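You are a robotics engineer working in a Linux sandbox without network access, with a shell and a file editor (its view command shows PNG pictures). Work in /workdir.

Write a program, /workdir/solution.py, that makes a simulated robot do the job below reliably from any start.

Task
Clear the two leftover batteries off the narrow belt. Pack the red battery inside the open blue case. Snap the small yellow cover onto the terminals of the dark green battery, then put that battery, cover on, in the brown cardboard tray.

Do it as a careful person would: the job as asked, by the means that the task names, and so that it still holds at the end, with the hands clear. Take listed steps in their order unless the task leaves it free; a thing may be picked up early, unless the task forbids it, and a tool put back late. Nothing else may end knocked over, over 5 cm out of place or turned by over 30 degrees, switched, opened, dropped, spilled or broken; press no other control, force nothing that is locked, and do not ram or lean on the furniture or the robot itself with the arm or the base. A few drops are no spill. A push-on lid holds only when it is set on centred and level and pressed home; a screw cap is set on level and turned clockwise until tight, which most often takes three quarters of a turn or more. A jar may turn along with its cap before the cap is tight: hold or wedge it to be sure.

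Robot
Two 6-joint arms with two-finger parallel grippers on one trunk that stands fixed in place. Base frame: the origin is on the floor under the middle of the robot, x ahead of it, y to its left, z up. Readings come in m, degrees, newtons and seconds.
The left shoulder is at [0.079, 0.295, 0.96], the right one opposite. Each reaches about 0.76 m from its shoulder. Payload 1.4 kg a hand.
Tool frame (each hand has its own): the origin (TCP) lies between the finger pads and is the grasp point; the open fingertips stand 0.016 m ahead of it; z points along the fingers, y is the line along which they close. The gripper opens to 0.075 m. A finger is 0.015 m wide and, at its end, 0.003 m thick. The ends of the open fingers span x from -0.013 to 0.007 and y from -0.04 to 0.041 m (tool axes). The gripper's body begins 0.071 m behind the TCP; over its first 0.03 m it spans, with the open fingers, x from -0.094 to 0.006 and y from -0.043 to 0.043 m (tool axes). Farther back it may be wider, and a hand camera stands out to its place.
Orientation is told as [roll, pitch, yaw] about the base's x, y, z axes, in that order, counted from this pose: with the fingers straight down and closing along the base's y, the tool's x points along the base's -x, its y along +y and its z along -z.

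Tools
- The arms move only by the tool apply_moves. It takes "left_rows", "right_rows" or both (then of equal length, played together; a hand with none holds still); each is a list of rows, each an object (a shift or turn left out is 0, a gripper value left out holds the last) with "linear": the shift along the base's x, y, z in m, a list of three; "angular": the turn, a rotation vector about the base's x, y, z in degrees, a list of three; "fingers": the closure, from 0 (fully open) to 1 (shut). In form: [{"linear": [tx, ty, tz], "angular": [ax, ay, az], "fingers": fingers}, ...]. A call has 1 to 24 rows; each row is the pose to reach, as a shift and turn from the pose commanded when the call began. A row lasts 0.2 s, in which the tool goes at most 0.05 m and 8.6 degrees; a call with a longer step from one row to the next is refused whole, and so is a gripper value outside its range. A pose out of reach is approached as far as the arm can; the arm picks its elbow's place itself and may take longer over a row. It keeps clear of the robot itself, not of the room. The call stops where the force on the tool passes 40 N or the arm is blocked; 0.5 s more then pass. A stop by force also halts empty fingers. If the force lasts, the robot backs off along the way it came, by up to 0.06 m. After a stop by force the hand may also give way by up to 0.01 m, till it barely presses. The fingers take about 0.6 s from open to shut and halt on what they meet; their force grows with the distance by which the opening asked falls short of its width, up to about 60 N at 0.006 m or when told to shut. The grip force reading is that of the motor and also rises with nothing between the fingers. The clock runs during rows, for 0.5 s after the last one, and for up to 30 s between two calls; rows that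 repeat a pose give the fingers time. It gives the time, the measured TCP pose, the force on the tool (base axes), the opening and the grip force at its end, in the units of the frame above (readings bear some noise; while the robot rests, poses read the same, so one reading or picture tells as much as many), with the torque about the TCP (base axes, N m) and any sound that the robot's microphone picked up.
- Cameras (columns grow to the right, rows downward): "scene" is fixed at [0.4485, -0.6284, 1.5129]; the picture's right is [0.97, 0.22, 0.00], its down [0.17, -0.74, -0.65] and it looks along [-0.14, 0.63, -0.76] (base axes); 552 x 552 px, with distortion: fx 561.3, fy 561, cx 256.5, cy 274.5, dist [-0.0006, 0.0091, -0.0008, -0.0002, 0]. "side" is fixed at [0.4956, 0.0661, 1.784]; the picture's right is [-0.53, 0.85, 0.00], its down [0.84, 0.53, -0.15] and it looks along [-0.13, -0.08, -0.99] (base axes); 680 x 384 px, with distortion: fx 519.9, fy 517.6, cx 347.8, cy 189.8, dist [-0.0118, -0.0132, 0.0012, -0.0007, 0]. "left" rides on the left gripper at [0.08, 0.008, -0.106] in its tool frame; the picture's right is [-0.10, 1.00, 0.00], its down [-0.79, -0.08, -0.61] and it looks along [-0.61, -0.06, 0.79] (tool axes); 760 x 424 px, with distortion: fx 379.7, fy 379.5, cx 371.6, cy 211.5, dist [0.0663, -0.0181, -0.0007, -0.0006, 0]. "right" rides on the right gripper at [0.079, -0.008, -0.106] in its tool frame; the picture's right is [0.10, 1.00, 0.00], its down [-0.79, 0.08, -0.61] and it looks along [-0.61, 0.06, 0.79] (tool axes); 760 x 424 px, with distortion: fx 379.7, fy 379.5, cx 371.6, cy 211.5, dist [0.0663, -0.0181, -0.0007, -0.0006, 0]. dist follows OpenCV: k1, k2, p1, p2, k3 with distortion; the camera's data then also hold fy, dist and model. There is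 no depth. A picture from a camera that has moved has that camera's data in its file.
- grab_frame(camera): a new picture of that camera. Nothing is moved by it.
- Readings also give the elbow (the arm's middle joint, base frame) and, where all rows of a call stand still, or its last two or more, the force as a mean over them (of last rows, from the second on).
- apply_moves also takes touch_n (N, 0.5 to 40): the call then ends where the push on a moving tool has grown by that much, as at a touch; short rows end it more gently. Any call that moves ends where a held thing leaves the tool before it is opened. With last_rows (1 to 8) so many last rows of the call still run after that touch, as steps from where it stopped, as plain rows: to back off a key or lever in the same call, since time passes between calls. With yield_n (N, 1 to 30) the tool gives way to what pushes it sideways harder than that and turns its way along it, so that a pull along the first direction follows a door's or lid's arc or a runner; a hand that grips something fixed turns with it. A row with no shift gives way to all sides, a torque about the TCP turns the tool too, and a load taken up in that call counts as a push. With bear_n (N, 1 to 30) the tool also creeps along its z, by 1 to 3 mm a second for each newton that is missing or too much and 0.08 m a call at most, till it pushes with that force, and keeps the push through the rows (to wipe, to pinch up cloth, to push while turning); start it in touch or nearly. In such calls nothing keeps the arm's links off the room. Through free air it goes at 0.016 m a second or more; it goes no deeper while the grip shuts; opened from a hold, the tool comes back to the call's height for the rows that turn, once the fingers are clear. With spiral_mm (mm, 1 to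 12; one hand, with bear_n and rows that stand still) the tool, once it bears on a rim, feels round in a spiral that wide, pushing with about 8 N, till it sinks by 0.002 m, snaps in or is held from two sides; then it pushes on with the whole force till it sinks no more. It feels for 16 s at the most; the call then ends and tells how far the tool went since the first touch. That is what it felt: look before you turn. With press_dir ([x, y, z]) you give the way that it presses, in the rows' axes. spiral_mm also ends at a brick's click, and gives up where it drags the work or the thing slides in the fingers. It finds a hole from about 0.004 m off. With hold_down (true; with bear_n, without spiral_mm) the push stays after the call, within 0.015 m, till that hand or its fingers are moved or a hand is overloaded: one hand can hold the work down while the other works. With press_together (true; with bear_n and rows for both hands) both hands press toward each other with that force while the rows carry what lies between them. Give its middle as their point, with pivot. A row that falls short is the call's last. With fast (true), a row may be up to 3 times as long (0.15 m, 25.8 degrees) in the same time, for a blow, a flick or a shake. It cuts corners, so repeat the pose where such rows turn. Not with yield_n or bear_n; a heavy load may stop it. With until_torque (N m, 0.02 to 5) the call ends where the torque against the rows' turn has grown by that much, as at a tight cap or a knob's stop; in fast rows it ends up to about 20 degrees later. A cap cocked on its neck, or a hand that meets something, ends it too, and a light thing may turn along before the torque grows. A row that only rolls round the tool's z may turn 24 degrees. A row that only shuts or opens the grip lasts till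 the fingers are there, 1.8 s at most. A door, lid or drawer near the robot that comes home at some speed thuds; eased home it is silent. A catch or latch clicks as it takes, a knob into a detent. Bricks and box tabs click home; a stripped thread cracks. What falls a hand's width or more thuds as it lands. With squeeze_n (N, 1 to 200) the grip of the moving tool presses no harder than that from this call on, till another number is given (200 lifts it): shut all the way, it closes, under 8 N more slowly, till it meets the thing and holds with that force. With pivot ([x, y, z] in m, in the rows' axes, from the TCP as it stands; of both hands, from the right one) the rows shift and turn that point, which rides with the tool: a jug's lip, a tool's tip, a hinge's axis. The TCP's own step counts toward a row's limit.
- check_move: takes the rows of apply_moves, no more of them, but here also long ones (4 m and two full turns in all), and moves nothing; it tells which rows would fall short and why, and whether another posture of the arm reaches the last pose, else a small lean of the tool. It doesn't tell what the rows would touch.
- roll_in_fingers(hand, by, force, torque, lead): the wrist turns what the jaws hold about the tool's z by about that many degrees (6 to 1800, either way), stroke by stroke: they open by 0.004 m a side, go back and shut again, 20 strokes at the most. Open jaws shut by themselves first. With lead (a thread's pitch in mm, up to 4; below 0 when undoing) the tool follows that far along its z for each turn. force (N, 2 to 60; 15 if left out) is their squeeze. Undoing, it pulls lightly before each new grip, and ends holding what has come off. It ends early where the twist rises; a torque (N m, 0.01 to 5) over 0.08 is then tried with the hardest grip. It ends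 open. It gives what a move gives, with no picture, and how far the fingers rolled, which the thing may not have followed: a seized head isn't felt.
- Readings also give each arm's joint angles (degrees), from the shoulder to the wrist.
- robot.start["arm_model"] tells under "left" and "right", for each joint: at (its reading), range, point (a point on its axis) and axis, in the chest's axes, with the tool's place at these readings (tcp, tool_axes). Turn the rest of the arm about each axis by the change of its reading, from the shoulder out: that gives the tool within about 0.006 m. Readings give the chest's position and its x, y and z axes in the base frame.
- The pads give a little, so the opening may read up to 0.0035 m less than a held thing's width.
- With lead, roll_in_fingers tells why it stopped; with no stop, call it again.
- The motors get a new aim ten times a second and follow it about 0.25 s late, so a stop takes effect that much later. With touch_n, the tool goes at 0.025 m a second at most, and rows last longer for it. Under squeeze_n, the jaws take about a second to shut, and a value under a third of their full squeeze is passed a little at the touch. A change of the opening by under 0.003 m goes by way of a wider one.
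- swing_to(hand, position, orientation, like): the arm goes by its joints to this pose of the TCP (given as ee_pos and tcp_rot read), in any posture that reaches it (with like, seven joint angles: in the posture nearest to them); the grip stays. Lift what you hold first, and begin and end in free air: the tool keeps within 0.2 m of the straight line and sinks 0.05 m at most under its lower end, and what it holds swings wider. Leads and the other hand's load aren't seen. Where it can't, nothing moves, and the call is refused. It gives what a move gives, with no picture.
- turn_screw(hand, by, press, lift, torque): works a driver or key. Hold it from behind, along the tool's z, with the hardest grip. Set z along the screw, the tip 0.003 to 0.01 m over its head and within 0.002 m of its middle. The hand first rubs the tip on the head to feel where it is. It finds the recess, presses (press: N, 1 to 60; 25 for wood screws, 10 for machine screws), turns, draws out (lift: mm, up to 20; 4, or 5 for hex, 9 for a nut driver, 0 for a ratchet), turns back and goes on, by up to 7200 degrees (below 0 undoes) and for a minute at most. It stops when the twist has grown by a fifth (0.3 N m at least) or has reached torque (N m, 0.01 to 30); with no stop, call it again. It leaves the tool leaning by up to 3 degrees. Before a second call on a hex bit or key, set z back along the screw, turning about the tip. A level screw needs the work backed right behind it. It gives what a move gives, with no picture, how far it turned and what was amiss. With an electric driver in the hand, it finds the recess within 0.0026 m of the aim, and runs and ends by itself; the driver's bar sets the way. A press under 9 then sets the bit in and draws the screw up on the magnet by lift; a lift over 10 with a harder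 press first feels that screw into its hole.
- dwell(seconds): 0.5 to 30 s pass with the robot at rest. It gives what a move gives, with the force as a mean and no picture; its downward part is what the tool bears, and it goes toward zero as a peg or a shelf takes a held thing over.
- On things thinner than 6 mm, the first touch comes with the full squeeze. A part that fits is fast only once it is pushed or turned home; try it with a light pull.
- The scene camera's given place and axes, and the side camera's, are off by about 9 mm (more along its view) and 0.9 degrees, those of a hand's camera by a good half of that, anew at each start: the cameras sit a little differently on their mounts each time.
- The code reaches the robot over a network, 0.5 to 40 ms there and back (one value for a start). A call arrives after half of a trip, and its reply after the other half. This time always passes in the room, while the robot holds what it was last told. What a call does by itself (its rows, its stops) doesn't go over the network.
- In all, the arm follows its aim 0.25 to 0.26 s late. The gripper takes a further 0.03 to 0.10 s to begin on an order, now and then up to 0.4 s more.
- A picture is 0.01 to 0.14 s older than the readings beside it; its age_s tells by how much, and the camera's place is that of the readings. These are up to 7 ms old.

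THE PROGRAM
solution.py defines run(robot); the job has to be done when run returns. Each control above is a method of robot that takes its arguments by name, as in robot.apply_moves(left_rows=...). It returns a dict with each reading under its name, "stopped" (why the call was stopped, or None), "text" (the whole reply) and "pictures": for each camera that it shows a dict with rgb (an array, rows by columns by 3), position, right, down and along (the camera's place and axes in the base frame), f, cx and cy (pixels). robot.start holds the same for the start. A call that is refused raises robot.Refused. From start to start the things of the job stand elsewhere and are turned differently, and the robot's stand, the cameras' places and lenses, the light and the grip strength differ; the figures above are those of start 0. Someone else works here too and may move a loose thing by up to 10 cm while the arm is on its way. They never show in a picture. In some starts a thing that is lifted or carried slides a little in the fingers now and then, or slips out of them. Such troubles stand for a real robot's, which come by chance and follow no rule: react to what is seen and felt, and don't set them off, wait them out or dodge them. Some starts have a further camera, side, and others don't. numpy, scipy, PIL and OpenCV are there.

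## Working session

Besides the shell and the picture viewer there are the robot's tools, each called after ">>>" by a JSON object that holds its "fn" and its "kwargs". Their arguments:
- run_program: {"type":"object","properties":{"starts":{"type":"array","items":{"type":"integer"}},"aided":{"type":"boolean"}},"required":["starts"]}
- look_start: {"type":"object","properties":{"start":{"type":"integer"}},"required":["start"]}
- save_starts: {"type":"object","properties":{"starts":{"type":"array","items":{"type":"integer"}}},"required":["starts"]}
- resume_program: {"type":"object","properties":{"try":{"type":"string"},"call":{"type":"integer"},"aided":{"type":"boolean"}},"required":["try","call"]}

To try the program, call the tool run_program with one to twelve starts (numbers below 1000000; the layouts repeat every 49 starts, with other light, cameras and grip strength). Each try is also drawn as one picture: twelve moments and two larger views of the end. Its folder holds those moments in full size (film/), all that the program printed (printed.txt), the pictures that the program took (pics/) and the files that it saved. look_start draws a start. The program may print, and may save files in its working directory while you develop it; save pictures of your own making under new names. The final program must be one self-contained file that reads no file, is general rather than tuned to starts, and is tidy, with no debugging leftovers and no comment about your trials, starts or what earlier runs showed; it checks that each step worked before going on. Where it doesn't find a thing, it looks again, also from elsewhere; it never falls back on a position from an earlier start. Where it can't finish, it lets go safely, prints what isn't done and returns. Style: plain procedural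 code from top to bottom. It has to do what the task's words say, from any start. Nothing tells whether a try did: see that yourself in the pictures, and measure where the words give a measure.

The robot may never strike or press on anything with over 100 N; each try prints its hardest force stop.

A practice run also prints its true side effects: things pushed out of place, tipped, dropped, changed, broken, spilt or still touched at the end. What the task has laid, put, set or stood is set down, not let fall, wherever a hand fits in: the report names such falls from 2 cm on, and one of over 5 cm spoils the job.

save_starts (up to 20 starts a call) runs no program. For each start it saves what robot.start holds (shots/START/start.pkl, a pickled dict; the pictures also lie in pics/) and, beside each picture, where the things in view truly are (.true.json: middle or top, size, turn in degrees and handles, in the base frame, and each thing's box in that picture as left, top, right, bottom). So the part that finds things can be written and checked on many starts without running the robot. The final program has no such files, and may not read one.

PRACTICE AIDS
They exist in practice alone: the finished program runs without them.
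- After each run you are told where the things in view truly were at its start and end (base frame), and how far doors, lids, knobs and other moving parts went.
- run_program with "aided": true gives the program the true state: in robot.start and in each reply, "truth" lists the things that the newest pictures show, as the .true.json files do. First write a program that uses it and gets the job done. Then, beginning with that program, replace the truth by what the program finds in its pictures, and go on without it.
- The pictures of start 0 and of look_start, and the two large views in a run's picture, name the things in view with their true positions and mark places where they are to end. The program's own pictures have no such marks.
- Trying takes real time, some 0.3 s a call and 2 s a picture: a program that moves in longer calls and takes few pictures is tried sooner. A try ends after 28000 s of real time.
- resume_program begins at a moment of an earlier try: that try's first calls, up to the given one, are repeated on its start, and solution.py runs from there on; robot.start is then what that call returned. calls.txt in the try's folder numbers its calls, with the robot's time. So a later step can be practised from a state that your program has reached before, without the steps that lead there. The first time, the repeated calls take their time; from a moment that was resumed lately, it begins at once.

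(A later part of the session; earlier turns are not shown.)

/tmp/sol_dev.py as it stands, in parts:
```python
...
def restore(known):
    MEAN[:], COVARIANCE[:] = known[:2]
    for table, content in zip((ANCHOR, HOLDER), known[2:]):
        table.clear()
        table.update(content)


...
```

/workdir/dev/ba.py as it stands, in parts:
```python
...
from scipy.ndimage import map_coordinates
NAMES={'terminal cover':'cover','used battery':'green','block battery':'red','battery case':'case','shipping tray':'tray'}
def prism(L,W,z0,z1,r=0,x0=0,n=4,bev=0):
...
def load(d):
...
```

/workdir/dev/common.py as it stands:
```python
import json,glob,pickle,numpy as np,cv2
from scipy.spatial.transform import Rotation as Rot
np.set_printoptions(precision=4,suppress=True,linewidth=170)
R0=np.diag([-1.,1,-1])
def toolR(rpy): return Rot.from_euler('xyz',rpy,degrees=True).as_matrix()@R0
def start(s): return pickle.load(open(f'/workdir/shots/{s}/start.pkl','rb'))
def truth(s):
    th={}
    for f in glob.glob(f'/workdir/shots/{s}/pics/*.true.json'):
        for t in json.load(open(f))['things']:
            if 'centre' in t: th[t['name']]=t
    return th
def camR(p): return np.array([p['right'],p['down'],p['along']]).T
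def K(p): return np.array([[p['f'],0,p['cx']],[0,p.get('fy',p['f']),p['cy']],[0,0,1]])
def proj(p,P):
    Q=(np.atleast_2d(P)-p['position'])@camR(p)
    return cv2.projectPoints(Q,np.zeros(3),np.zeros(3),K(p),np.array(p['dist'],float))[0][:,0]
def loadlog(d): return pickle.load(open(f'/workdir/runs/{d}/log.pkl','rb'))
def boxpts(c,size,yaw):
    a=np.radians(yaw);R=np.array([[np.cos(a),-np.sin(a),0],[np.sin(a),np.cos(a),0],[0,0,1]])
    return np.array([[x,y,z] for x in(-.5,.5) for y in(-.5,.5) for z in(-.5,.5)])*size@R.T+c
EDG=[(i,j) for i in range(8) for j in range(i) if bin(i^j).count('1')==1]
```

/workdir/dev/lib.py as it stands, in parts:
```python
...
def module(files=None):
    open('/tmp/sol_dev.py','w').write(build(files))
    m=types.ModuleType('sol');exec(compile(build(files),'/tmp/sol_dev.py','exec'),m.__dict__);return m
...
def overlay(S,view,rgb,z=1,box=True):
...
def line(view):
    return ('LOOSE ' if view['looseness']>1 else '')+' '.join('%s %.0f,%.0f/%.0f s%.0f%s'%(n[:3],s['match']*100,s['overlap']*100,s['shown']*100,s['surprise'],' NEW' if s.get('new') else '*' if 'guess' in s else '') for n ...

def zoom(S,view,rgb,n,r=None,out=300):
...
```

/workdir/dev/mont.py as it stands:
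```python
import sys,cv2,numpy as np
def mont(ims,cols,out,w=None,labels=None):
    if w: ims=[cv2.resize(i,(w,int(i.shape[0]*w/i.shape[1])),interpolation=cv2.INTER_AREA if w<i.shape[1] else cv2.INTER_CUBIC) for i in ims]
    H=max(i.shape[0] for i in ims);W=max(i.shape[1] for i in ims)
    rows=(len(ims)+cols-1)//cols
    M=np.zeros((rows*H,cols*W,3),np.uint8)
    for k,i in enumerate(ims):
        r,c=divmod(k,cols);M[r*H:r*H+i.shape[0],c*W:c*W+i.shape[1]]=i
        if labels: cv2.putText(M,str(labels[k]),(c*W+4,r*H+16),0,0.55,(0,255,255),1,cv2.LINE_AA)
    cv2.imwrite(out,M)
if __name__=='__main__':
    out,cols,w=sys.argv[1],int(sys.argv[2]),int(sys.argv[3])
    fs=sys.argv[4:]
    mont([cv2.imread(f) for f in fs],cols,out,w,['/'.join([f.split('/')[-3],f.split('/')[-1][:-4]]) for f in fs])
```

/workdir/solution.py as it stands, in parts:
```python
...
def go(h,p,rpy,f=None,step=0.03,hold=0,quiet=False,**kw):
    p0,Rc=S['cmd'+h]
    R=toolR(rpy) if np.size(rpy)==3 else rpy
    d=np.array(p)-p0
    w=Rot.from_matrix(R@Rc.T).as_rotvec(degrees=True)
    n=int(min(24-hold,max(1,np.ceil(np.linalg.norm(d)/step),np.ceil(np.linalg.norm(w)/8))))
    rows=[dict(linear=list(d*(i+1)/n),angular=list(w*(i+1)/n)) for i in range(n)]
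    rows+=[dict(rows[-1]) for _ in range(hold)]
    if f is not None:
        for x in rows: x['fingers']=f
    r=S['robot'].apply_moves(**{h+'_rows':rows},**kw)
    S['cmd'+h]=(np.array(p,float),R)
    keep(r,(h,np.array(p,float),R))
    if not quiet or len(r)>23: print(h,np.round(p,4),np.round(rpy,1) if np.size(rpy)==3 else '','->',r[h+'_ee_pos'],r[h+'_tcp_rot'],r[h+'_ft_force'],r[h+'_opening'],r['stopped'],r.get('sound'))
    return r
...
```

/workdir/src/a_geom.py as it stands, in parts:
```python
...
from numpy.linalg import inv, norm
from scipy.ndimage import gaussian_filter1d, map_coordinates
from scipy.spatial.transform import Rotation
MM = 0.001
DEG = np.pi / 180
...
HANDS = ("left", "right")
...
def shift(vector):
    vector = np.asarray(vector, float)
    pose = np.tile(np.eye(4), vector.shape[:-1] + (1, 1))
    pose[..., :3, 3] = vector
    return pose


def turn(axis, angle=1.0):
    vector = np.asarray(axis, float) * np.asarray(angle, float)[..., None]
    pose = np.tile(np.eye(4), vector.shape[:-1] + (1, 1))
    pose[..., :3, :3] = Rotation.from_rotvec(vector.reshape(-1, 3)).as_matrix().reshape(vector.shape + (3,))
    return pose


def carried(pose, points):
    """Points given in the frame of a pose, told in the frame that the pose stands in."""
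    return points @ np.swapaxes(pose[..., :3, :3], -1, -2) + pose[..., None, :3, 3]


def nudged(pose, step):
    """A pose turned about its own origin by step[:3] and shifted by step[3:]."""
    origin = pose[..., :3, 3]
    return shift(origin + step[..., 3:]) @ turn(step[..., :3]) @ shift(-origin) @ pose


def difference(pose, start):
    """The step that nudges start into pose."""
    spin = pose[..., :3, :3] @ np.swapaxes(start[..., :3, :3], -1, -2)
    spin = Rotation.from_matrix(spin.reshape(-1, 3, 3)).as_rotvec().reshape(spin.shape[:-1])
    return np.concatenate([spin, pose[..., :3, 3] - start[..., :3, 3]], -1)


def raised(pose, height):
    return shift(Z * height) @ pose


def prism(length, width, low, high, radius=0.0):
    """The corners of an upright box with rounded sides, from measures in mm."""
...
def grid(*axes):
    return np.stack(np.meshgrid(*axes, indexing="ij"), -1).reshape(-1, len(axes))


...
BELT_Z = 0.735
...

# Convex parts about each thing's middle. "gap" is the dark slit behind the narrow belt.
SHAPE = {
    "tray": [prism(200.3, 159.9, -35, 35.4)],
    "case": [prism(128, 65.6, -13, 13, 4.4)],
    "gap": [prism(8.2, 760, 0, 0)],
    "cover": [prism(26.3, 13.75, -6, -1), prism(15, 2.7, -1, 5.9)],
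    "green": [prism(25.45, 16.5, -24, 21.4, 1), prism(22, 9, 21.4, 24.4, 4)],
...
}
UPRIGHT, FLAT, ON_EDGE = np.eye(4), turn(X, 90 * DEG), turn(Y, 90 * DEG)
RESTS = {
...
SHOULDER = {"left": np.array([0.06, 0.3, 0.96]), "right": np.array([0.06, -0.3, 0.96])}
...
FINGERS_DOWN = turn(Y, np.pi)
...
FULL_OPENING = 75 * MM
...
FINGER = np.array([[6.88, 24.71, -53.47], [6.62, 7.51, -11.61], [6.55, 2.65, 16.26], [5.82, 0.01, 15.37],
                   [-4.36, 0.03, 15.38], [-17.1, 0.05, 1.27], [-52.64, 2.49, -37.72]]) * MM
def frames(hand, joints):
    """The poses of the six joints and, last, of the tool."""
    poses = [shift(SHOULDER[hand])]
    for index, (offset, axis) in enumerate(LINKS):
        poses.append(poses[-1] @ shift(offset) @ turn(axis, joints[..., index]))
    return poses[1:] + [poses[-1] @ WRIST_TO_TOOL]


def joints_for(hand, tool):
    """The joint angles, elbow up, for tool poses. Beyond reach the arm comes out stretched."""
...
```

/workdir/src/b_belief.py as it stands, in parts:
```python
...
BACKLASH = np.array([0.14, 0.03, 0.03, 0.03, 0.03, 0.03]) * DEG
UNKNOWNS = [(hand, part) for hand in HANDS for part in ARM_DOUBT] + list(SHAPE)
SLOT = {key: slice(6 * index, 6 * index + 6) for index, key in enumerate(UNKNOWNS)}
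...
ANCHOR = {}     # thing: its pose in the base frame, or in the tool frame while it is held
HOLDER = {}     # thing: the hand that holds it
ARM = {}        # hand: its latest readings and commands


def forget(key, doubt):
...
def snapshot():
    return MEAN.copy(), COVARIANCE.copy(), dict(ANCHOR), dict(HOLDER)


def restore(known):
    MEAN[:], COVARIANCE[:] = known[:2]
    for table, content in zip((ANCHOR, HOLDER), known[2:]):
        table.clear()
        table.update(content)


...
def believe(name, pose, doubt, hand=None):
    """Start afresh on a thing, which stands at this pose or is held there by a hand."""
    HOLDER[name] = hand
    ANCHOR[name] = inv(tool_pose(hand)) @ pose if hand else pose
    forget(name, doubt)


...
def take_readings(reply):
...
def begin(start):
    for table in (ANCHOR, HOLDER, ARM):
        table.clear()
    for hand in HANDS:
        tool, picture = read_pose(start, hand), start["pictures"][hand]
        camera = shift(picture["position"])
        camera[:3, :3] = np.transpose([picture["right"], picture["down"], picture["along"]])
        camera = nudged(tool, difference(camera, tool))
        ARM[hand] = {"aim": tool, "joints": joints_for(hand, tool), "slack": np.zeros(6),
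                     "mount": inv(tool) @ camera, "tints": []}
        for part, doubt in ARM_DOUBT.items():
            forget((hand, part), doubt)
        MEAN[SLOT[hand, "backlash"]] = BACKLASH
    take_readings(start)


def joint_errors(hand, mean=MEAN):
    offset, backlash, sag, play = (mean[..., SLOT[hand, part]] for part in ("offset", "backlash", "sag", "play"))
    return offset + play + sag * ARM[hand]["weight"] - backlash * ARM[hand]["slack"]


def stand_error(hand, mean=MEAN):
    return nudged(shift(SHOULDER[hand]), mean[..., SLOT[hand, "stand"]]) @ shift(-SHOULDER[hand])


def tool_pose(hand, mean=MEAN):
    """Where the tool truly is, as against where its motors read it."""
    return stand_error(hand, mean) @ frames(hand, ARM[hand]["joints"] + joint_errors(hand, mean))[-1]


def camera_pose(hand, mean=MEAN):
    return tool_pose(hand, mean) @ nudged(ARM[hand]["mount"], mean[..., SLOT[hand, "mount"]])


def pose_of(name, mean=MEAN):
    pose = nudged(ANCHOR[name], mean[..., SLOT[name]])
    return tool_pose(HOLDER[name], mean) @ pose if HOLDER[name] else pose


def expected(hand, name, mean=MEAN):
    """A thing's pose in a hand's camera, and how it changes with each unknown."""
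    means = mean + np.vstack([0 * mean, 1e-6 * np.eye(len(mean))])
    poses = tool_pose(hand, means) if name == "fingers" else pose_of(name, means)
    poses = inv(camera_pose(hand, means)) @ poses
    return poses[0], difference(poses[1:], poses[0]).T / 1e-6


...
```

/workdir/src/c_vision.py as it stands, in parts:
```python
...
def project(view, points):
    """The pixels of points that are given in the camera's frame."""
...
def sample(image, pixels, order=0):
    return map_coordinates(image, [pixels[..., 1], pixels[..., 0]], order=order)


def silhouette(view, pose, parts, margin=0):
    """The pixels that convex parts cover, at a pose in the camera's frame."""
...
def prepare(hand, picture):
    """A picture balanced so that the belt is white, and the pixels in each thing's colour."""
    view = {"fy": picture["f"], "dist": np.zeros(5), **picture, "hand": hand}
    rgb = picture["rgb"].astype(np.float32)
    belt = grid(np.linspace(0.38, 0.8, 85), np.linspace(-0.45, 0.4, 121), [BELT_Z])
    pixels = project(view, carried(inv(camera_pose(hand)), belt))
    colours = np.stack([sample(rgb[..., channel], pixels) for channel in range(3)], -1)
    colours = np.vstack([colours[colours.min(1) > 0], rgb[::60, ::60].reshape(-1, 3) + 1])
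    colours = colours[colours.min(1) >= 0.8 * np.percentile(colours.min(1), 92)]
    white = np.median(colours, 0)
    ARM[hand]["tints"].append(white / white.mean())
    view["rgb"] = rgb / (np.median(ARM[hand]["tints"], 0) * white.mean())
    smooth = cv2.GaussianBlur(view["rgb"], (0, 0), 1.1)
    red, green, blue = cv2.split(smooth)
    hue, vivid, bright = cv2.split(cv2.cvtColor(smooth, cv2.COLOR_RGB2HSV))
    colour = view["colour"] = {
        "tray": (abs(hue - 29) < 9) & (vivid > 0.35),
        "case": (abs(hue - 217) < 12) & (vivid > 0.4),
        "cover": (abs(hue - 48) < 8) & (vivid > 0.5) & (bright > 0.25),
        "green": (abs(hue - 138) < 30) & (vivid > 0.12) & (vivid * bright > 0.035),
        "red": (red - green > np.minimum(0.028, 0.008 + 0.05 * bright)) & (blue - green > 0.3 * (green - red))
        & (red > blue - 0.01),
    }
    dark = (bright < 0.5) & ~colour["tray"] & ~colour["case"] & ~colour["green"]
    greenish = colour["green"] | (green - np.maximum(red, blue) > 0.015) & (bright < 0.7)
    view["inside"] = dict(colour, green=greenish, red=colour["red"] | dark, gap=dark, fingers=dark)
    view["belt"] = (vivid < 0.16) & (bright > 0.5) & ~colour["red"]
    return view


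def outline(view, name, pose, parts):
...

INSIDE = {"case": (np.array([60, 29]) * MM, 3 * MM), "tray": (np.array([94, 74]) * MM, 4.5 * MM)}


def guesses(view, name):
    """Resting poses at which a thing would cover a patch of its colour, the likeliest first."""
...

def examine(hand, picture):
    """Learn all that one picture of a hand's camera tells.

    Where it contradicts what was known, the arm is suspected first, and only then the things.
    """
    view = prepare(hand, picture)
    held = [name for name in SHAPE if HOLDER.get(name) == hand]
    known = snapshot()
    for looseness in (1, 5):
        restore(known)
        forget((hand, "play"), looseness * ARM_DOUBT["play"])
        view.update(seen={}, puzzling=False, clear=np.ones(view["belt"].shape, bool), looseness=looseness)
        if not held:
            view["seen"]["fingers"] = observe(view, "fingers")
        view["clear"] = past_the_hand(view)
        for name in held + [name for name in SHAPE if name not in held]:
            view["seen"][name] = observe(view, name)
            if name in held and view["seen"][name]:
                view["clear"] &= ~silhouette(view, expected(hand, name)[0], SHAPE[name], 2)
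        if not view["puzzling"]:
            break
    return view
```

```bash
cd /workdir/src && cat > d_plan.py <<'EOF'
# ---------------------------------------------------------------- planning

JOINT_LOW = np.array([-100, -60, -57, -176, -84, -116]) * DEG
JOINT_HIGH = np.array([100, 110, 70, -6, 84, 116]) * DEG


def joints_at(hand, tool):
    """The readings at which the tool truly has these poses."""
    return joints_for(hand, inv(stand_error(hand)) @ tool) - joint_errors(hand)


def joint_room(joints):
    return np.minimum(joints - JOINT_LOW, JOINT_HIGH - joints).min(-1)


def within_reach(hand, tool):
    """The readings for a pose, with the tool leaning outward as far as the reach demands."""
    outward = (tool[:3, 3] - SHOULDER[hand]) * [1, 1, 0]
    leans = np.outer(np.arange(0, 60) * DEG, np.r_[np.cross(outward, Z) / norm(outward), 0, 0, 0])
    joints = joints_at(hand, nudged(tool, leans))
    return joints[np.argmax(np.minimum(joint_room(joints), 0))]


def hand_points(opening):
    """Points all over the lower side of a hand, in its tool frame."""
    points = []
    for back in np.arange(0, 80, 10):
        for x in np.linspace(-min(6 + 0.9 * back, 80), 7, 2 + back // 15):
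            points += [(x, side * (opening / MM / 2 + out), 16 - back)
                       for side in (-1, 1) for out in (0, np.interp(back, [0, 28, 70], [3, 8, 25]))]
    body = grid(np.linspace(-94, 6, 7), np.linspace(-55, 55, 8), [-68])
    camera = grid([68, 80, 92], [-30, -15, 0, 15, 30], [-118, -94])
    return np.vstack([points, body, camera]) * MM


def free_space(ignored):
    """The distance from each cell of the room above the belt to the nearest thing."""
    heights = CLUTTER_HEIGHT * cv2.morphologyEx(np.float32(CLUTTER > 0), cv2.MORPH_OPEN, np.ones((7, 7)))
    for name in SHAPE:
        if name in ANCHOR and name != "gap" and name not in ignored and not HOLDER[name]:
            solids = [np.vstack(SHAPE[name])]
            if name in INSIDE:
                solids.append(prism(*INSIDE[name][0] * 2 / MM, -99, -99))
            for solid in solids:
                corners = carried(pose_of(name), solid) - ROOM_CORNER
                footprint = cv2.convexHull(np.int32(corners[:, 1::-1] / CELL * 16))
                cv2.fillConvexPoly(heights, footprint, corners[:, 2].max(), shift=4)
                cv2.polylines(heights, [footprint], True, np.ptp(carried(pose_of(name), solids[0])[:, 2]), shift=4)
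    return distance_transform_edt(heights[..., None] <= np.arange(36) * CELL, CELL) - CELL / 2


def clearance(space, poses, points):
    """How near these points come to any thing, at each of the poses."""
    cells = np.rint((carried(poses, points) - ROOM_CORNER) / CELL).astype(int)
    return space[tuple(np.moveaxis(np.clip(cells, 0, np.array(space.shape) - 1), -1, 0))].min(-1)


def awkwardness(hand, tools, opening, space):
    """A cost for working at each tool pose; endless where it is out of reach or in something's way."""
    room = np.minimum(joint_room(joints_at(hand, tools)), joint_room(joints_at(hand, raised(tools, 30 * MM))))
    cost = np.full(room.shape, np.inf)
    usable = room > 1.5 * DEG
    points = hand_points(opening)
    gap = np.minimum(clearance(space, tools[usable], points),
                     carried(tools[usable], points[points[:, 2] < -20 * MM])[..., 2].min(-1) - BELT_Z)
    cost[usable] = np.where(gap > 2 * MM, 12 * np.exp(-gap / (5 * MM)) + 3 * np.exp(-room[usable] / (6 * DEG)), np.inf)
    return cost


def grips(name):
    """The ways to take hold of a resting thing: tool poses in its frame, widths and costs."""
    pose = pose_of(name)
    corners = np.vstack(SHAPE[name])
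    bottom, top = np.sort(carried(pose, corners)[:, 2])[[0, -1]]
    options = []
    for axis in [1] if name == "cover" else np.flatnonzero(abs(pose[2, :3]) < 0.3):
        width = np.ptp(SHAPE[name][-1 if name == "cover" else 0][:, axis])
        for side, tilt in grid([0, np.pi], np.arange(-35, 61, 5) * DEG):
            heading = np.arctan2(-pose[0, axis], pose[1, axis]) + side
            tool = shift([*pose[:2, 3], top - 17 * MM]) @ turn(Z, heading) @ turn(Y, -tilt) @ FINGERS_DOWN
            tool = tool @ shift(-Z * (12 if name == "cover" else 9) * MM)
            lowest = bottom + (5.5 if name == "cover" else 4) * MM
            tool = raised(tool, max(lowest - carried(tool, FINGER)[:, 2].min(), 0))
            options.append((inv(pose) @ tool, width, ((tilt - 10 * DEG) / (30 * DEG)) ** 2 + (width / (33 * MM)) ** 2))
    return [np.array(column) for column in zip(*options)]


def route(hand, goal):
    """Joint angles up from here, across and down to the goal, no higher than is needed."""
    start, space = tool_pose(hand), free_space([])
    points = np.vstack([hand_points(ARM[hand]["opening"])] + [
        carried(inv(start) @ pose_of(name), np.vstack(SHAPE[name])) for name in HOLDER if HOLDER[name] == hand])
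    for height in np.arange(min(start[2, 3], goal[2, 3], BELT_Z + 0.15), BELT_Z + 0.16, 0.01):
        def lifted(tool):
            return within_reach(hand, raised(tool, max(height - tool[2, 3], 0)))
        across = frames(hand, np.linspace(lifted(start), lifted(goal), 9))[-1]
        across = np.array([lifted(tool) for tool in across])
        if clearance(space, frames(hand, np.linspace(across[:-1], across[1:], 5))[-1], points).min() > 14 * MM:
            break
    return [*across, within_reach(hand, goal)]


EOF
cat > e_move.py <<'EOF'
# ---------------------------------------------------------------- moving

class Setback(Exception):
    """A step did not work out; the job goes on from whatever a fresh look shows."""


def play(robot, hand, rows, **options):
    reply = robot.apply_moves(**{hand + "_rows": rows}, **options)
    take_readings(reply)
    return reply


def command(robot, hand, aims, stride, pause=1):
    """Lead the commanded pose through these joint angles, by at most stride a row."""
    arm = ARM[hand]
    aims = np.vstack([arm["aim"], aims])
    aims = np.linspace(aims[:-1], aims[1:], 6, axis=1).reshape(-1, 6)
    tools = frames(hand, aims)[-1]
    steps = difference(tools[1:], tools[:-1])
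    rows = np.r_[0, np.cumsum(np.maximum(norm(steps[:, 3:], axis=1) / stride, norm(steps[:, :3], axis=1) / (7 * DEG)))]
    marks = np.r_[np.linspace(0, rows[-1], int(rows[-1]) + 2)[1:], np.full(pause, rows[-1])]
    aims = np.transpose([np.interp(marks, rows, angles) for angles in aims.T])
    for first in range(0, len(aims), 24):
        steps = difference(frames(hand, aims[first:first + 24])[-1], frames(hand, arm["aim"])[-1])
        reply = play(robot, hand, [{"linear": step[3:].tolist(), "angular": (step[:3] / DEG).tolist()} for step in steps])
        arm["aim"] = aims[first + len(steps) - 1]
        if reply["stopped"] or "out of reach" in reply["text"]:
            arm["aim"] = arm["joints"]
            raise Setback(f"the {hand} arm fell short: {reply['stopped'] or 'out of reach'}")
    return reply


def drive(robot, hand, path, stride, pause=1):
    """Bring the joints along a path, with each command ahead by as much as friction holds them back."""
    arm = ARM[hand]
    lead, aims = arm["aim"] - arm["joints"], []
    travel = np.zeros(6)
    for before, joints in zip([arm["joints"], *path], path):
        step = joints - before
        travel = np.where(step * travel < 0, step, travel + step)
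        lead = np.where(travel > 0.06 * DEG, np.maximum(lead, arm["lead"][1]), lead)
        lead = np.where(travel < -0.06 * DEG, np.minimum(lead, arm["lead"][0]), lead)
        aims += [before + lead, joints + lead]
    reply = command(robot, hand, aims, stride, pause)
    for way, moved in enumerate([travel < -1.5 * DEG, travel > 1.5 * DEG]):
        arm["lead"][way, moved] += 0.5 * (arm["aim"] - arm["joints"] - arm["lead"][way])[moved]
    return reply


def straight(robot, hand, goal, stride=10 * MM):
    start = tool_pose(hand)
    step = difference(goal, start)
    parts = np.linspace(0, 1, 2 + int(norm(step[3:]) / (8 * MM)))[1:]
    return drive(robot, hand, [within_reach(hand, nudged(start, part * step)) for part in parts], stride)


def settle(robot, hand, goal, tolerance=0.8 * MM):
    """Go straight to a pose and correct what the soft joints leave over."""
    for _ in range(4):
        miss = difference(goal, tool_pose(hand))
        if norm(miss[3:]) < tolerance and norm(miss[:3]) < 1 * DEG:
            break
        straight(robot, hand, goal)


def travel(robot, hand, goal):
    drive(robot, hand, route(hand, goal), 30 * MM, 2)


def set_fingers(robot, hand, opening):
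    closure = float(np.clip(1 - opening / FULL_OPENING, 0, 1))
    return play(robot, hand, [{"fingers": closure}] * 3, squeeze_n=45)


def look(robot, hand):
    view = examine(hand, robot.grab_frame(camera=hand)["pictures"][hand])
    return view


EOF
python3 - <<'EOF'
s=open('a_geom.py').read()
s=s.replace("from scipy.ndimage import gaussian_filter1d, map_coordinates","from scipy.ndimage import distance_transform_edt, gaussian_filter1d, map_coordinates")
s=s.replace('''UPRIGHT, FLAT,''','''# Half the inner length and width of each container, and the thickness of its floor.
INSIDE = {"case": (np.array([60, 29]) * MM, 3 * MM), "tray": (np.array([94, 74]) * MM, 4.5 * MM)}
UPRIGHT, FLAT,''',1)
s=s.replace('''
# Convex parts about''','''ROOM_CORNER, ROOM_CELLS, CELL = np.array([0.3, -0.63, BELT_Z]), (170, 400), 3 * MM
CLUTTER_HEIGHT = 70 * MM        # assumed for anything on the belts that is no part of the job

# Convex parts about''',1)
open('a_geom.py','w').write(s)
s=open('b_belief.py').read()
s=s.replace('''ARM = {}        # hand: its latest readings and commands
''','''ARM = {}        # hand: its latest readings and commands
CLUTTER = np.zeros(ROOM_CELLS)  # above zero where the belt has looked covered by something unknown
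''')
s=s.replace('''        ARM[hand] = {"aim": tool, "joints": joints_for(hand, tool), "slack": np.zeros(6),
                     "mount": inv(tool) @ camera, "tints": []}''','''        ARM[hand] = {"aim": joints_for(hand, tool), "joints": joints_for(hand, tool), "slack": np.zeros(6),
                     "lead": np.outer([-1, 1], FRICTION_LAG), "mount": inv(tool) @ camera, "tints": []}''')
s=s.replace('''UNKNOWNS = [''','''FRICTION_LAG = np.array([0.2, 0.8, 0.6, 0.5, 0.4, 0.35]) * DEG
UNKNOWNS = [''')
s=s.replace('''        table.clear()
    for hand in HANDS:''','''        table.clear()
    CLUTTER[:] = 0
    for hand in HANDS:''')
open('b_belief.py','w').write(s)
s=open('c_vision.py').read()
s=s.replace('''INSIDE = {"case": (np.array([60, 29]) * MM, 3 * MM), "tray": (np.array([94, 74]) * MM, 4.5 * MM)}


''','')
s=s.replace('''def examine(''','''def note_clutter(view):
    """Count the places where the belt looks bare, and those where something unknown darkens it."""
    unexplained = view["clear"].copy()
    for name in ANCHOR:
        unexplained &= ~silhouette(view, expected(view["hand"], name)[0], SHAPE[name], 3) | (name == "gap")
    places = ROOM_CORNER + CELL * grid(*map(np.arange, ROOM_CELLS), [0])
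    pixels = project(view, carried(inv(camera_pose(view["hand"])), places)).reshape(*ROOM_CELLS, 2)
    CLUTTER[:] += sample(unexplained * np.where(view["rgb"].min(2) < 0.35, 1.0, -3.0), pixels)


def examine(''')
s=s.replace('''            break
    return view
''','''            break
    note_clutter(view)
    return view
''')
open('c_vision.py','w').write(s)
EOF
cd ../dev && cat > foot.py <<'EOF'


# ==== development logging ====
import pickle as _pk, time as _tm, traceback as _tb
np.set_printoptions(precision=1, suppress=True, linewidth=200)
_LOG = []
class _Tap:
    def __init__(s, r): s.r = r; s.start = r.start; s.Refused = r.Refused; s.truth = {}; s.last = r.start
    def __getattr__(s, n):
        def f(**k):
            o = getattr(s.r, n)(**k)
            if n == 'grab_frame':
                s.truth = {t['name']: t for t in o.get('truth') or [] if 'centre' in t}
                _LOG.append((n, k, dict(o, pictures={c: {a: b for a, b in p.items() if a != 'rgb'} for c, p in o['pictures'].items()}), _pk.dumps((snapshot(), ARM))))
            else:
                s.last = o; _LOG.append((n, k, dict(o), {h: ARM[h]['aim'].copy() for h in ARM}))
                extra = [l for l in o['text'].split('\n') if not l.startswith(('left_', 'right_', 'time', 'chest'))]
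                if extra: print('   #%d' % len(_LOG), extra)
            return o
        return f
_examine = examine
def examine(hand, picture):
    c0 = tool_pose(hand); v = _examine(hand, picture)
    print('   #%d' % len(_LOG), hand[0], difference(tool_pose(hand), c0)[3:] * 1e3, ('LOOSE ' if v['looseness'] > 1 else '') + ' '.join('%s %.0f,%.0f/%.0f s%.0f%s' % (n[:3], s['match'] * 100, s['overlap'] * 100, s['shown'] * 100, s['surprise'], ' NEW' if s.get('new') else '*' if 'guess' in s else '') for n, s in v['seen'].items() if s and n != 'fingers'))
    return v
_run = run
def run(robot):
    t = _tm.process_time()
    try: _run(_Tap(robot))
    except Exception: print(_tb.format_exc())
    print('calls', len(_LOG), 'pics', sum(x[0] == 'grab_frame' for x in _LOG), 'cpu %.0f' % (_tm.process_time() - t))
    if not getattr(robot, 'replayed', False): _pk.dump((dict(robot.start), _LOG), open('log.pkl', 'wb'))
EOF
cat > mk.py <<'EOF'
import sys,glob
src=''.join(open(f).read() for f in sorted(glob.glob('/workdir/src/[a-z]_*.py')))
for f in sys.argv[1:]: src+=open(f).read()
open('/workdir/solution.py','w').write(src.rstrip()+'\n');compile(src,'s','exec');print(src.count('\n'),'lines')
EOF
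cat > x1.py <<'EOF'
def aim(x,y,z,yaw=0,tilt=0): return shift([x,y,z])@turn(Z,yaw*DEG)@turn(Y,-tilt*DEG)@FINGERS_DOWN
def rep(tag,h,goal):
    d=difference(tool_pose(h),goal);print(tag,'miss',d[3:]*1e3,d[:3]/DEG,'lag',((ARM[h]['aim']-ARM[h]['joints'])/DEG).round(2).tolist())
def tr(robot,*names):
    for n in names:
        t=robot.truth.get(n);print('      truth',n,t and (t['centre'],t['yaw'],t['tilt']))
def run(robot):
    begin(robot.start);h='right'
    for hand in ('right','left'): examine(hand,robot.start['pictures'][hand])
    travel(robot,'left',aim(.3,.36,.98))
    for g in (aim(.38,-.1,.92,20,5),aim(.42,-.03,.89,60,20)):
        travel(robot,h,g);rep('travel',h,g);look(robot,h)
    G,W,C=grips('cover');space=free_space(['cover'])
    seat=pose_of('green')@turn(Z,np.array([0,np.pi]))@shift(Z*27.4*MM)
    c=(awkwardness(h,pose_of('cover')@G,.02,space)+C)[:,None]+awkwardness(h,seat[None]@G[:,None],.01,free_space(['cover','green']))
    i,j=np.unravel_index(c.argmin(),c.shape);print('plan',c.min(),i,j,joints_at(h,pose_of('cover')@G[i])/DEG,joints_at(h,seat[j]@G[i])/DEG)
    set_fingers(robot,h,.024)
    g=raised(pose_of('cover')@G[i],.04);travel(robot,h,g);rep('hover',h,g);look(robot,h)
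    for z in(.012,0):
        g=raised(pose_of('cover')@G[i],z)
        for k in range(3): straight(robot,h,g);rep('down',h,g)
        look(robot,h);rep('seen',h,raised(pose_of('cover')@G[i],z))
    set_fingers(robot,h,0);print('opening',ARM[h]['opening'],robot.last[h+'_grasp_force']);rep('shut',h,g)
    believe('cover',pose_of('cover'),np.array([1*DEG,1*DEG,2*DEG,.7*MM,1*MM,.7*MM]),h)
    def held(): d=difference(inv(pose_of('cover'))@tool_pose(h),G[i]);print('   grip',d[3:]*1e3,d[:3]/DEG)
    held();look(robot,h);held();tr(robot,'terminal cover')
    g=raised(tool_pose(h),.03);straight(robot,h,g);rep('up',h,g);look(robot,h);held();tr(robot,'terminal cover')
    def goal(z): return pose_of('green')@turn(Z,j*np.pi)@shift(Z*(27.4*MM+z))@inv(pose_of('cover'))@tool_pose(h)
    def rel():
        d=difference(inv(pose_of('green')@turn(Z,j*np.pi))@pose_of('cover'),shift(Z*27.4*MM));print('   rel',d[3:]*1e3,d[:3]/DEG,'F',robot.last[h+'_ft_force'],'lag',((ARM[h]['aim']-ARM[h]['joints'])/DEG).round(2).tolist())
    travel(robot,h,goal(.04));look(robot,h);held();rel();tr(robot,'terminal cover','used battery')
    for z in(.02,.008):
        settle(robot,h,goal(z),.5*MM);rel();look(robot,h);held();rel();tr(robot,'terminal cover','used battery')
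    settle(robot,h,goal(.006),.5*MM);rel()
    straight(robot,h,goal(0),.003);rel();look(robot,h);rel();tr(robot,'terminal cover','used battery')
    for k in range(8):
        a=joints_for(h,raised(frames(h,ARM[h]['aim'])[-1],-.003));command(robot,h,[a],.002);rel()
        if k%2: look(robot,h);rel();tr(robot,'terminal cover','used battery')
    straight(robot,h,goal(.03),.004);look(robot,h);tr(robot,'terminal cover','used battery')
EOF
python3 mk.py x1.py foot.py
```

```text
878 lines
```

>>> {"fn": "run_program", "kwargs": {"starts": [26], "aided": true}}

```text
start 26: the program ran to its end; ended at 33 s after 21 calls; force stops 0; side effects: used battery/cap is still touched; picture: runs/007_start26/film.png
truly, at the start (base frame, m): block battery middle [0.531, -0.025, 0.744], turned -12.0 degrees; blue battery case top [0.502, 0.207, 0.738], turned -101.0 degrees; used battery middle [0.435, -0.032, 0.759], turned 46.0 degrees; shipping tray top [0.533, -0.336, 0.739], turned 85.0 degrees; terminal cover middle [0.47, -0.15, 0.741], turned -90.0 degrees; battery case middle [0.502, 0.207, 0.748], turned -101.0 degrees; shipping tray middle [0.533, -0.336, 0.77], turned 85.0 degrees
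truly, at the end (base frame, m): block battery middle [0.531, -0.025, 0.744], turned -12.0 degrees; blue battery case top [0.502, 0.207, 0.738], turned -101.0 degrees; used battery middle [0.411, -0.011, 0.745], turned 49.0 degrees; shipping tray top [0.533, -0.336, 0.739], turned 85.0 degrees; terminal cover middle [0.372, -0.049, 0.746], turned -25.0 degrees; battery case middle [0.502, 0.207, 0.748], turned -101.0 degrees; shipping tray middle [0.533, -0.336, 0.77], turned 85.0 degrees; infeed start button middle [0.385, -0.068, 0.4], slid to -0.0 (shut 0.0, open 0.003); infeed mode selector middle [0.38, -0.013, 0.395], turned to -35.0 degrees (shut -35.0, open 35.0); infeed emergency stop middle [0.374, -0.121, 0.403], slid to 0.0 (shut 0.0, open 0.006); tape measure middle [0.766, 0.05, 0.768], turned -90.0 degrees; infeed main switch middle [0.377, -0.204, 0.387], turned to 90.0 degrees (shut 0.0, open 90.0)
truly, parts that move: infeed emergency stop slides from 0 (shut) to 6 (open) mm: 0 at the start, 0 to 0 on the way, 0 at the end; infeed start button slides from 0 (shut) to 3 (open) mm: -0 at the start, -0 to -0 on the way, -0 at the end; infeed main switch turns from 0 (shut) to 90 (open) degrees: 90 at the start, 90 to 90 on the way, 90 at the end; infeed mode selector turns from -35 (shut) to 35 (open) degrees: -35 at the start, -35 to -35 on the way, -35 at the end
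5 s0 cov 100,95/100 s4 gre 73,87/46 s0
seen miss [-0.4 -0.7  0. ] [-0.3 -0.3 -0. ] lag [-0.1, -0.64, -0.44, -0.03, 0.18, 0.09]
   #13 ["right joints allow a turn about the tool's z of: [190.0, -50.0]"]
down miss [0.8 0.  0.1] [-0.1 -0.1 -0.1] lag [-0.08, 0.7, -0.26, -0.17, 0.46, 0.34]
   #14 ["right joints allow a turn about the tool's z of: [190.0, -50.0]"]
down miss [-0.5 -0.3 -0.8] [-0.1  0.   0.3] lag [-0.15, -0.81, 0.37, -0.07, 0.57, 0.06]
   #15 ["right joints allow a turn about the tool's z of: [190.0, -50.0]"]
down miss [-2.   0.3 -0.3] [0.1 0.5 0.1] lag [-0.12, -0.81, -0.16, 0.14, 0.28, -0.34]
   #16 r [-0.   0.7 -0.1] LOOSE gap 100,100/32 s0 cov 100,94/100 s3 gre 83,91/46 s0 NEW
seen miss [-2.7  1.  -0.5] [-0.2  0.3 -0.2] lag [-0.12, -0.81, -0.16, 0.14, 0.28, -0.34]
   #17 ["right joints allow a turn about the tool's z of: [190.0, -50.0]"]
opening 0.0018 52.4
shut miss [-1.4  1.4  3.2] [ 0.2  0.1 -0.5] lag [-0.1, -0.31, -0.08, -0.12, 0.18, -0.03]
   grip [-1.5 -2.1  3.2] [-0.1  0.  -0.5]
   #18 r [ 0.9 -0.5  0.3] cov 81,83/48 s22 gap 100,100/48 s1 red 97,97/73 s0
   grip [ 1.1 -0.   1.6] [ 0.1  0.5 -0.8]
      truth terminal cover ([0.468, -0.147, 0.743], -90.0, 1)
   #19 ["right joints allow a turn about the tool's z of: [190.0, -50.0]"]
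up miss [-2.1 -1.2 -1.6] [-0.2  0.6 -0. ] lag [-0.05, -1.08, 0.04, -0.03, 0.19, -0.07]
   #20 r [-0.  -0.2 -0.1] gap 100,100/64 s0 red 87,96/100 s0
   grip [ 1.1 -0.   1.6] [ 0.1  0.5 -0.8]
      truth terminal cover ([0.466, -0.148, 0.771], -90.0, 1)
   #21 ['right hand out of reach, approached as far as the arm can: row 15 (row 15: joint 4 at its end (1 is at the shoulder); short by 0.01 m and 6.0 degrees)', "right joints allow a turn about the tool's z of: [0.0, -50.0]"]
Traceback (most recent call last):
  File "solution.py", line 875, in run
    try: _run(_Tap(robot))
         ~~~~^^^^^^^^^^^^^
  File "solution.py", line 838, in run
    travel(robot,h,goal(.04));look(robot,h);held();rel();tr(robot,'terminal cover','used battery')
    ~~~~~~^^^^^^^^^^^^^^^^^^^
  File "solution.py", line 795, in travel
    drive(robot, hand, route(hand, goal), 30 * MM, 2)
    ~~~~~^^^^^^^^^^^^^^^^^^^^^^^^^^^^^^^^^^^^^^^^^^^^
  File "solution.py", line 772, in drive
    reply = command(robot, hand, aims, stride, pause)
  File "solution.py", line 757, in command
    raise Setback(f"the {hand} arm fell short: {reply['stopped'] or 'out of reach'}")
<run_path>.Setback: the right arm fell short: out of reach

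calls 21 pics 7 cpu 6
```

```bash
cd /workdir; grep -v 'joints allow' runs/007_start26/printed.txt | head -24; ls runs/007_start26/pics | grep png | tr '\n' ' '; python3 dev/mont.py dev/m.png 2 700 runs/007_start26/pics/0{08,16,18,20}_right.png runs/007_start26/film/1[01]*
```

```text
   #0 r [ 3.3 12.2  5.6] tra 86,95/55 s-1 NEW cas 82,94/100 s0 NEW gap 89,100/56 s2 NEW cov 100,79/100 s1 NEW gre 83,77/79 s3 NEW red 93,89/100 s0 NEW
   #0 l [4.4 4.8 6.7] LOOSE tra 100,97/46 s0 NEW cas 97,68/44 s1 gap 100,100/40 s0 cov 89,67/90 s3 red 100,83/100 s0
travel miss [1.7 1.3 7.9] [ 0.9 -1.1  0.1] lag [0.06, 0.2, -0.28, -0.44, 0.23, 0.19]
   #3 r [10.3 -5.4 -5.5] LOOSE tra 95,99/46 s1 cas 85,94/54 s0 NEW gap 100,100/41 s0 cov 100,82/100 s3 gre 78,89/100 s17 red 95,88/100 s4
travel miss [ 0.8  0.6 -0.9] [0.1 0.2 0. ] lag [0.2, 0.47, -0.07, -0.68, 0.15, 0.26]
   #5 r [ 0.4 -1.8  1.1] LOOSE cas 81,94/100 s11 gap 87,100/56 s16* gre 100,95/80 s0 NEW red 89,93/100 s4
plan 0.09302362481528427 29 1 [ 21.2  51.   -7.9 -43.7   9.2  65.1] [ 35.   52.3 -21.2 -38.1   2.1   7.6]
hover miss [ 2.4  2.7 -1. ] [ 0.4 -0.5  0.3] lag [-0.03, 0.54, 0.05, -0.0, 0.08, 0.15]
   #8 r [-0.6 -0.6  3.3] gap 97,100/37 s1 cov 100,94/100 s5 gre 83,90/44 s2 red 100,90/49 s0
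down miss [-1.8 -0.9  0.6] [-0.1  0.   0.3] lag [-0.12, 1.04, -0.16, -0.07, -0.3, -0.62]
down miss [-4.  -2.5 -4. ] [-0.6  1.  -0.2] lag [-0.08, 0.58, -0.22, -0.06, -0.1, -0.45]
down miss [-0.3 -0.4  0. ] [ 0. -0.  0.] lag [-0.1, -0.64, -0.44, -0.03, 0.18, 0.09]
   #12 r [ 0.9 -0.3  0. ] gap 100,100/35 s0 cov 100,95/100 s4 gre 73,87/46 s0
seen miss [-0.4 -0.7  0. ] [-0.3 -0.3 -0. ] lag [-0.1, -0.64, -0.44, -0.03, 0.18, 0.09]
down miss [0.8 0.  0.1] [-0.1 -0.1 -0.1] lag [-0.08, 0.7, -0.26, -0.17, 0.46, 0.34]
down miss [-0.5 -0.3 -0.8] [-0.1  0.   0.3] lag [-0.15, -0.81, 0.37, -0.07, 0.57, 0.06]
down miss [-2.   0.3 -0.3] [0.1 0.5 0.1] lag [-0.12, -0.81, -0.16, 0.14, 0.28, -0.34]
   #16 r [-0.   0.7 -0.1] LOOSE gap 100,100/32 s0 cov 100,94/100 s3 gre 83,91/46 s0 NEW
seen miss [-2.7  1.  -0.5] [-0.2  0.3 -0.2] lag [-0.12, -0.81, -0.16, 0.14, 0.28, -0.34]
opening 0.0018 52.4
shut miss [-1.4  1.4  3.2] [ 0.2  0.1 -0.5] lag [-0.1, -0.31, -0.08, -0.12, 0.18, -0.03]
   grip [-1.5 -2.1  3.2] [-0.1  0.  -0.5]
   #18 r [ 0.9 -0.5  0.3] cov 81,83/48 s22 gap 100,100/48 s1 red 97,97/73 s0
   grip [ 1.1 -0.   1.6] [ 0.1  0.5 -0.8]
000_left.png 000_right.png 000_scene.png 000_side.png 004_right.png 007_right.png 011_right.png 015_right.png 020_right.png 022_right.png 025_right.png [ WARN:0@0.007] global loadsave.cpp:275 findDecoder imread_('runs/007_start26/pics/008_right.png'): can't open/read file: check file path/integrity
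[ WARN:0@0.007] global loadsave.cpp:275 findDecoder imread_('runs/007_start26/pics/016_right.png'): can't open/read file: check file path/integrity
[ WARN:0@0.007] global loadsave.cpp:275 findDecoder imread_('runs/007_start26/pics/018_right.png'): can't open/read file: check file path/integrity
Traceback (most recent call last):
  File "/workdir/dev/mont.py", line 14, in <module>
    mont([cv2.imread(f) for f in fs],cols,out,w,['/'.join([f.split('/')[-3],f.split('/')[-1][:-4]]) for f in fs])
    ~~~~^^^^^^^^^^^^^^^^^^^^^^^^^^^^^^^^^^^^^^^^^^^^^^^^^^^^^^^^^^^^^^^^^^^^^^^^^^^^^^^^^^^^^^^^^^^^^^^^^^^^^^^^^
  File "/workdir/dev/mont.py", line 3, in mont
    if w: ims=[cv2.resize(i,(w,int(i.shape[0]*w/i.shape[1])),interpolation=cv2.INTER_AREA if w<i.shape[1] else cv2.INTER_CUBIC) for i in ims]
                                   ^^^^^^^
AttributeError: 'NoneType' object has no attribute 'shape'
```

View /workdir/dev/m.png

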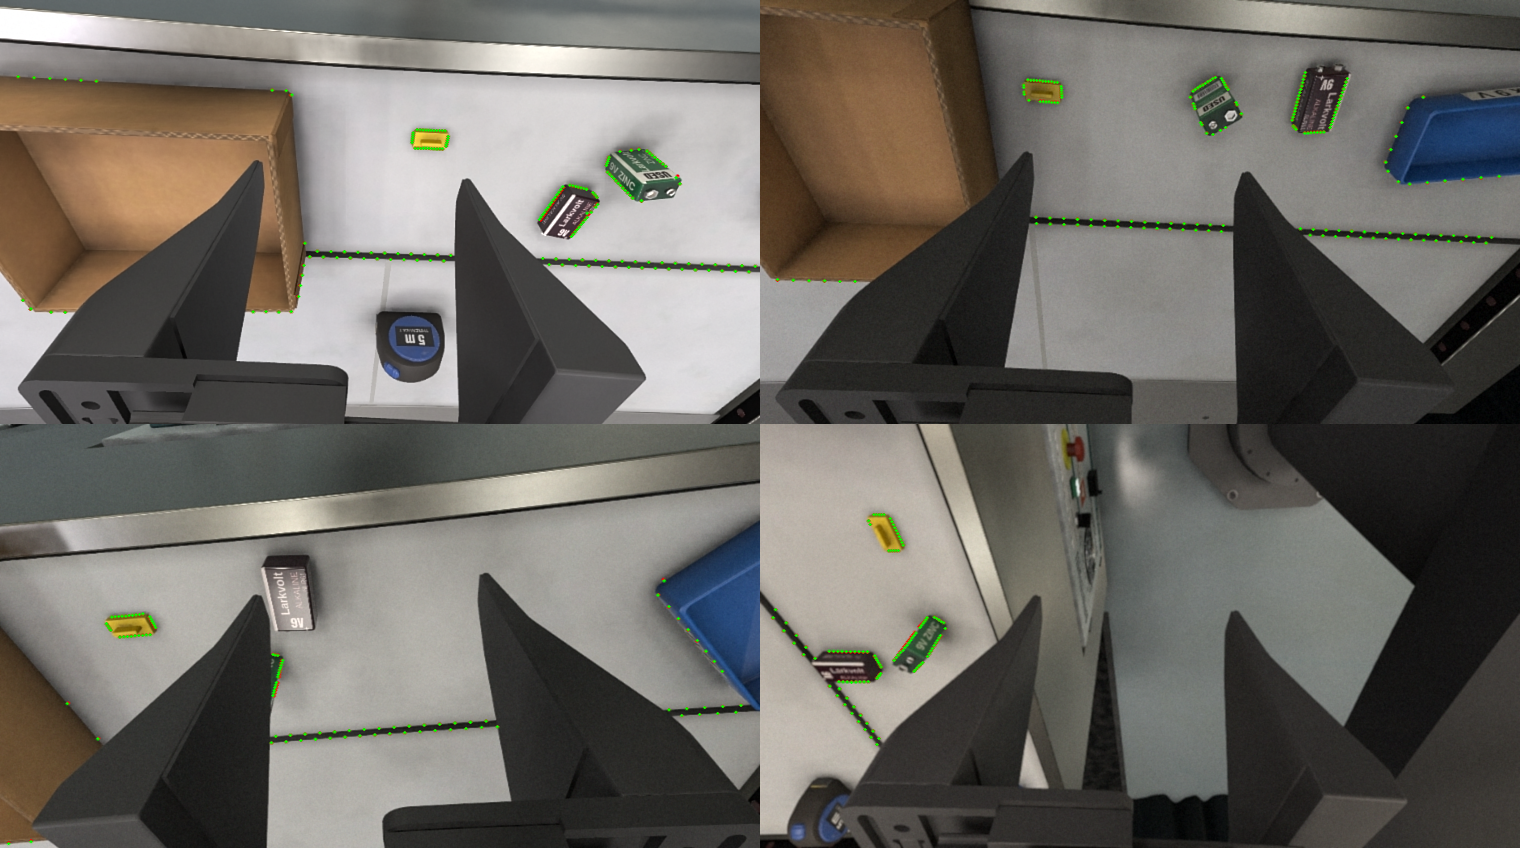

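```bash
cd /workdir/dev && cat >> lib.py <<'EOF'
def rundir(d): return sorted(glob.glob('/workdir/runs/'+(d if '_' in d else '*_start'+d)))[-1]
def pictures(d):
    """yields (call number, camera, picture, reply, state) of a logged run"""
    d=rundir(d);st,L=pickle.load(open(d+'/log.pkl','rb'))
    fs=[f for f in sorted(glob.glob(d+'/pics/*.png'),key=lambda f:int(f.split('/')[-1].split('_')[0])) if not f.split('/')[-1].startswith('000_')]
    G=[(k+1,x) for k,x in enumerate(L) if x[0]=='grab_frame']
    fs=fs[len(fs)-len(G):]
    for f,(k,x) in zip(fs,G):
        c=x[1]['camera'];assert c in f
        yield k,c,(lambda f=f,x=x,c=c:dict(x[2]['pictures'][c],rgb=cv2.imread(f)[:,:,::-1].copy())),x[2],x[3]
def setstate(S,state):
    known,arm=pickle.loads(state);S.restore(known);S.ARM.clear();S.ARM.update(arm)
EOF
cat > v.py <<'EOF'
# v.py RUN n1 n2 ... : overlays; c12/g12/r12 zooms
from lib import *
import os
if os.path.exists('/workdir/dev/m.png'): os.remove('/workdir/dev/m.png')
S=module();want=sys.argv[2:];ims={};N=dict(c='cover',g='green',r='red')
for k,c,p,rep,state in pictures(sys.argv[1]):
    ws=[w for w in want if w.lstrip('cgrt')==str(k)]
    if not ws or c not in S.HANDS: continue
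    setstate(S,state);p=p();v=S.examine(c,p);print(k,c,line(v))
    for w in ws:
        if w[0]=='t': ims[w]=overlay(S,v,p['rgb'],3)[240:690,900:1350]
        else: ims[w]=zoom(S,v,p['rgb'],N[w[0]],out=370) if w[0] in N else overlay(S,v,p['rgb'])
want=[w for w in want if ims.get(w) is not None]
mont([ims[w] for w in want],min(len(want),1520//ims[want[0]].shape[1]),'/workdir/dev/m.png',None,want)
EOF
python3 v.py 26 8 16 18 20
```

```text
Traceback (most recent call last):
  File "/workdir/dev/v.py", line 6, in <module>
    for k,c,p,rep,state in pictures(sys.argv[1]):
                           ~~~~~~~~^^^^^^^^^^^^^
  File "/workdir/dev/lib.py", line 46, in pictures
    d=rundir(d);st,L=pickle.load(open(d+'/log.pkl','rb'))
                                 ~~~~^^^^^^^^^^^^^^^^^^^
FileNotFoundError: [Errno 2] No such file or directory: '/workdir/runs/007_start26/log.pkl'
```

View /workdir/dev/m.png

```text
The path /workdir/dev/m.png does not exist. Please provide a valid path.
```

```bash
cd /workdir; sed -i "s/if not getattr(robot, 'replayed', False): /if 'offline' not in robot.start: /; s/'time', 'chest'))/'time', 'chest', 'right joints allow', 'left joints allow'))/" dev/foot.py; python3 dev/mont.py dev/m.png 2 700 runs/007_start26/pics/0{11,20,22,25}_right.png runs/007_start26/film/{09,11}*
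```

```text
(no output)
```

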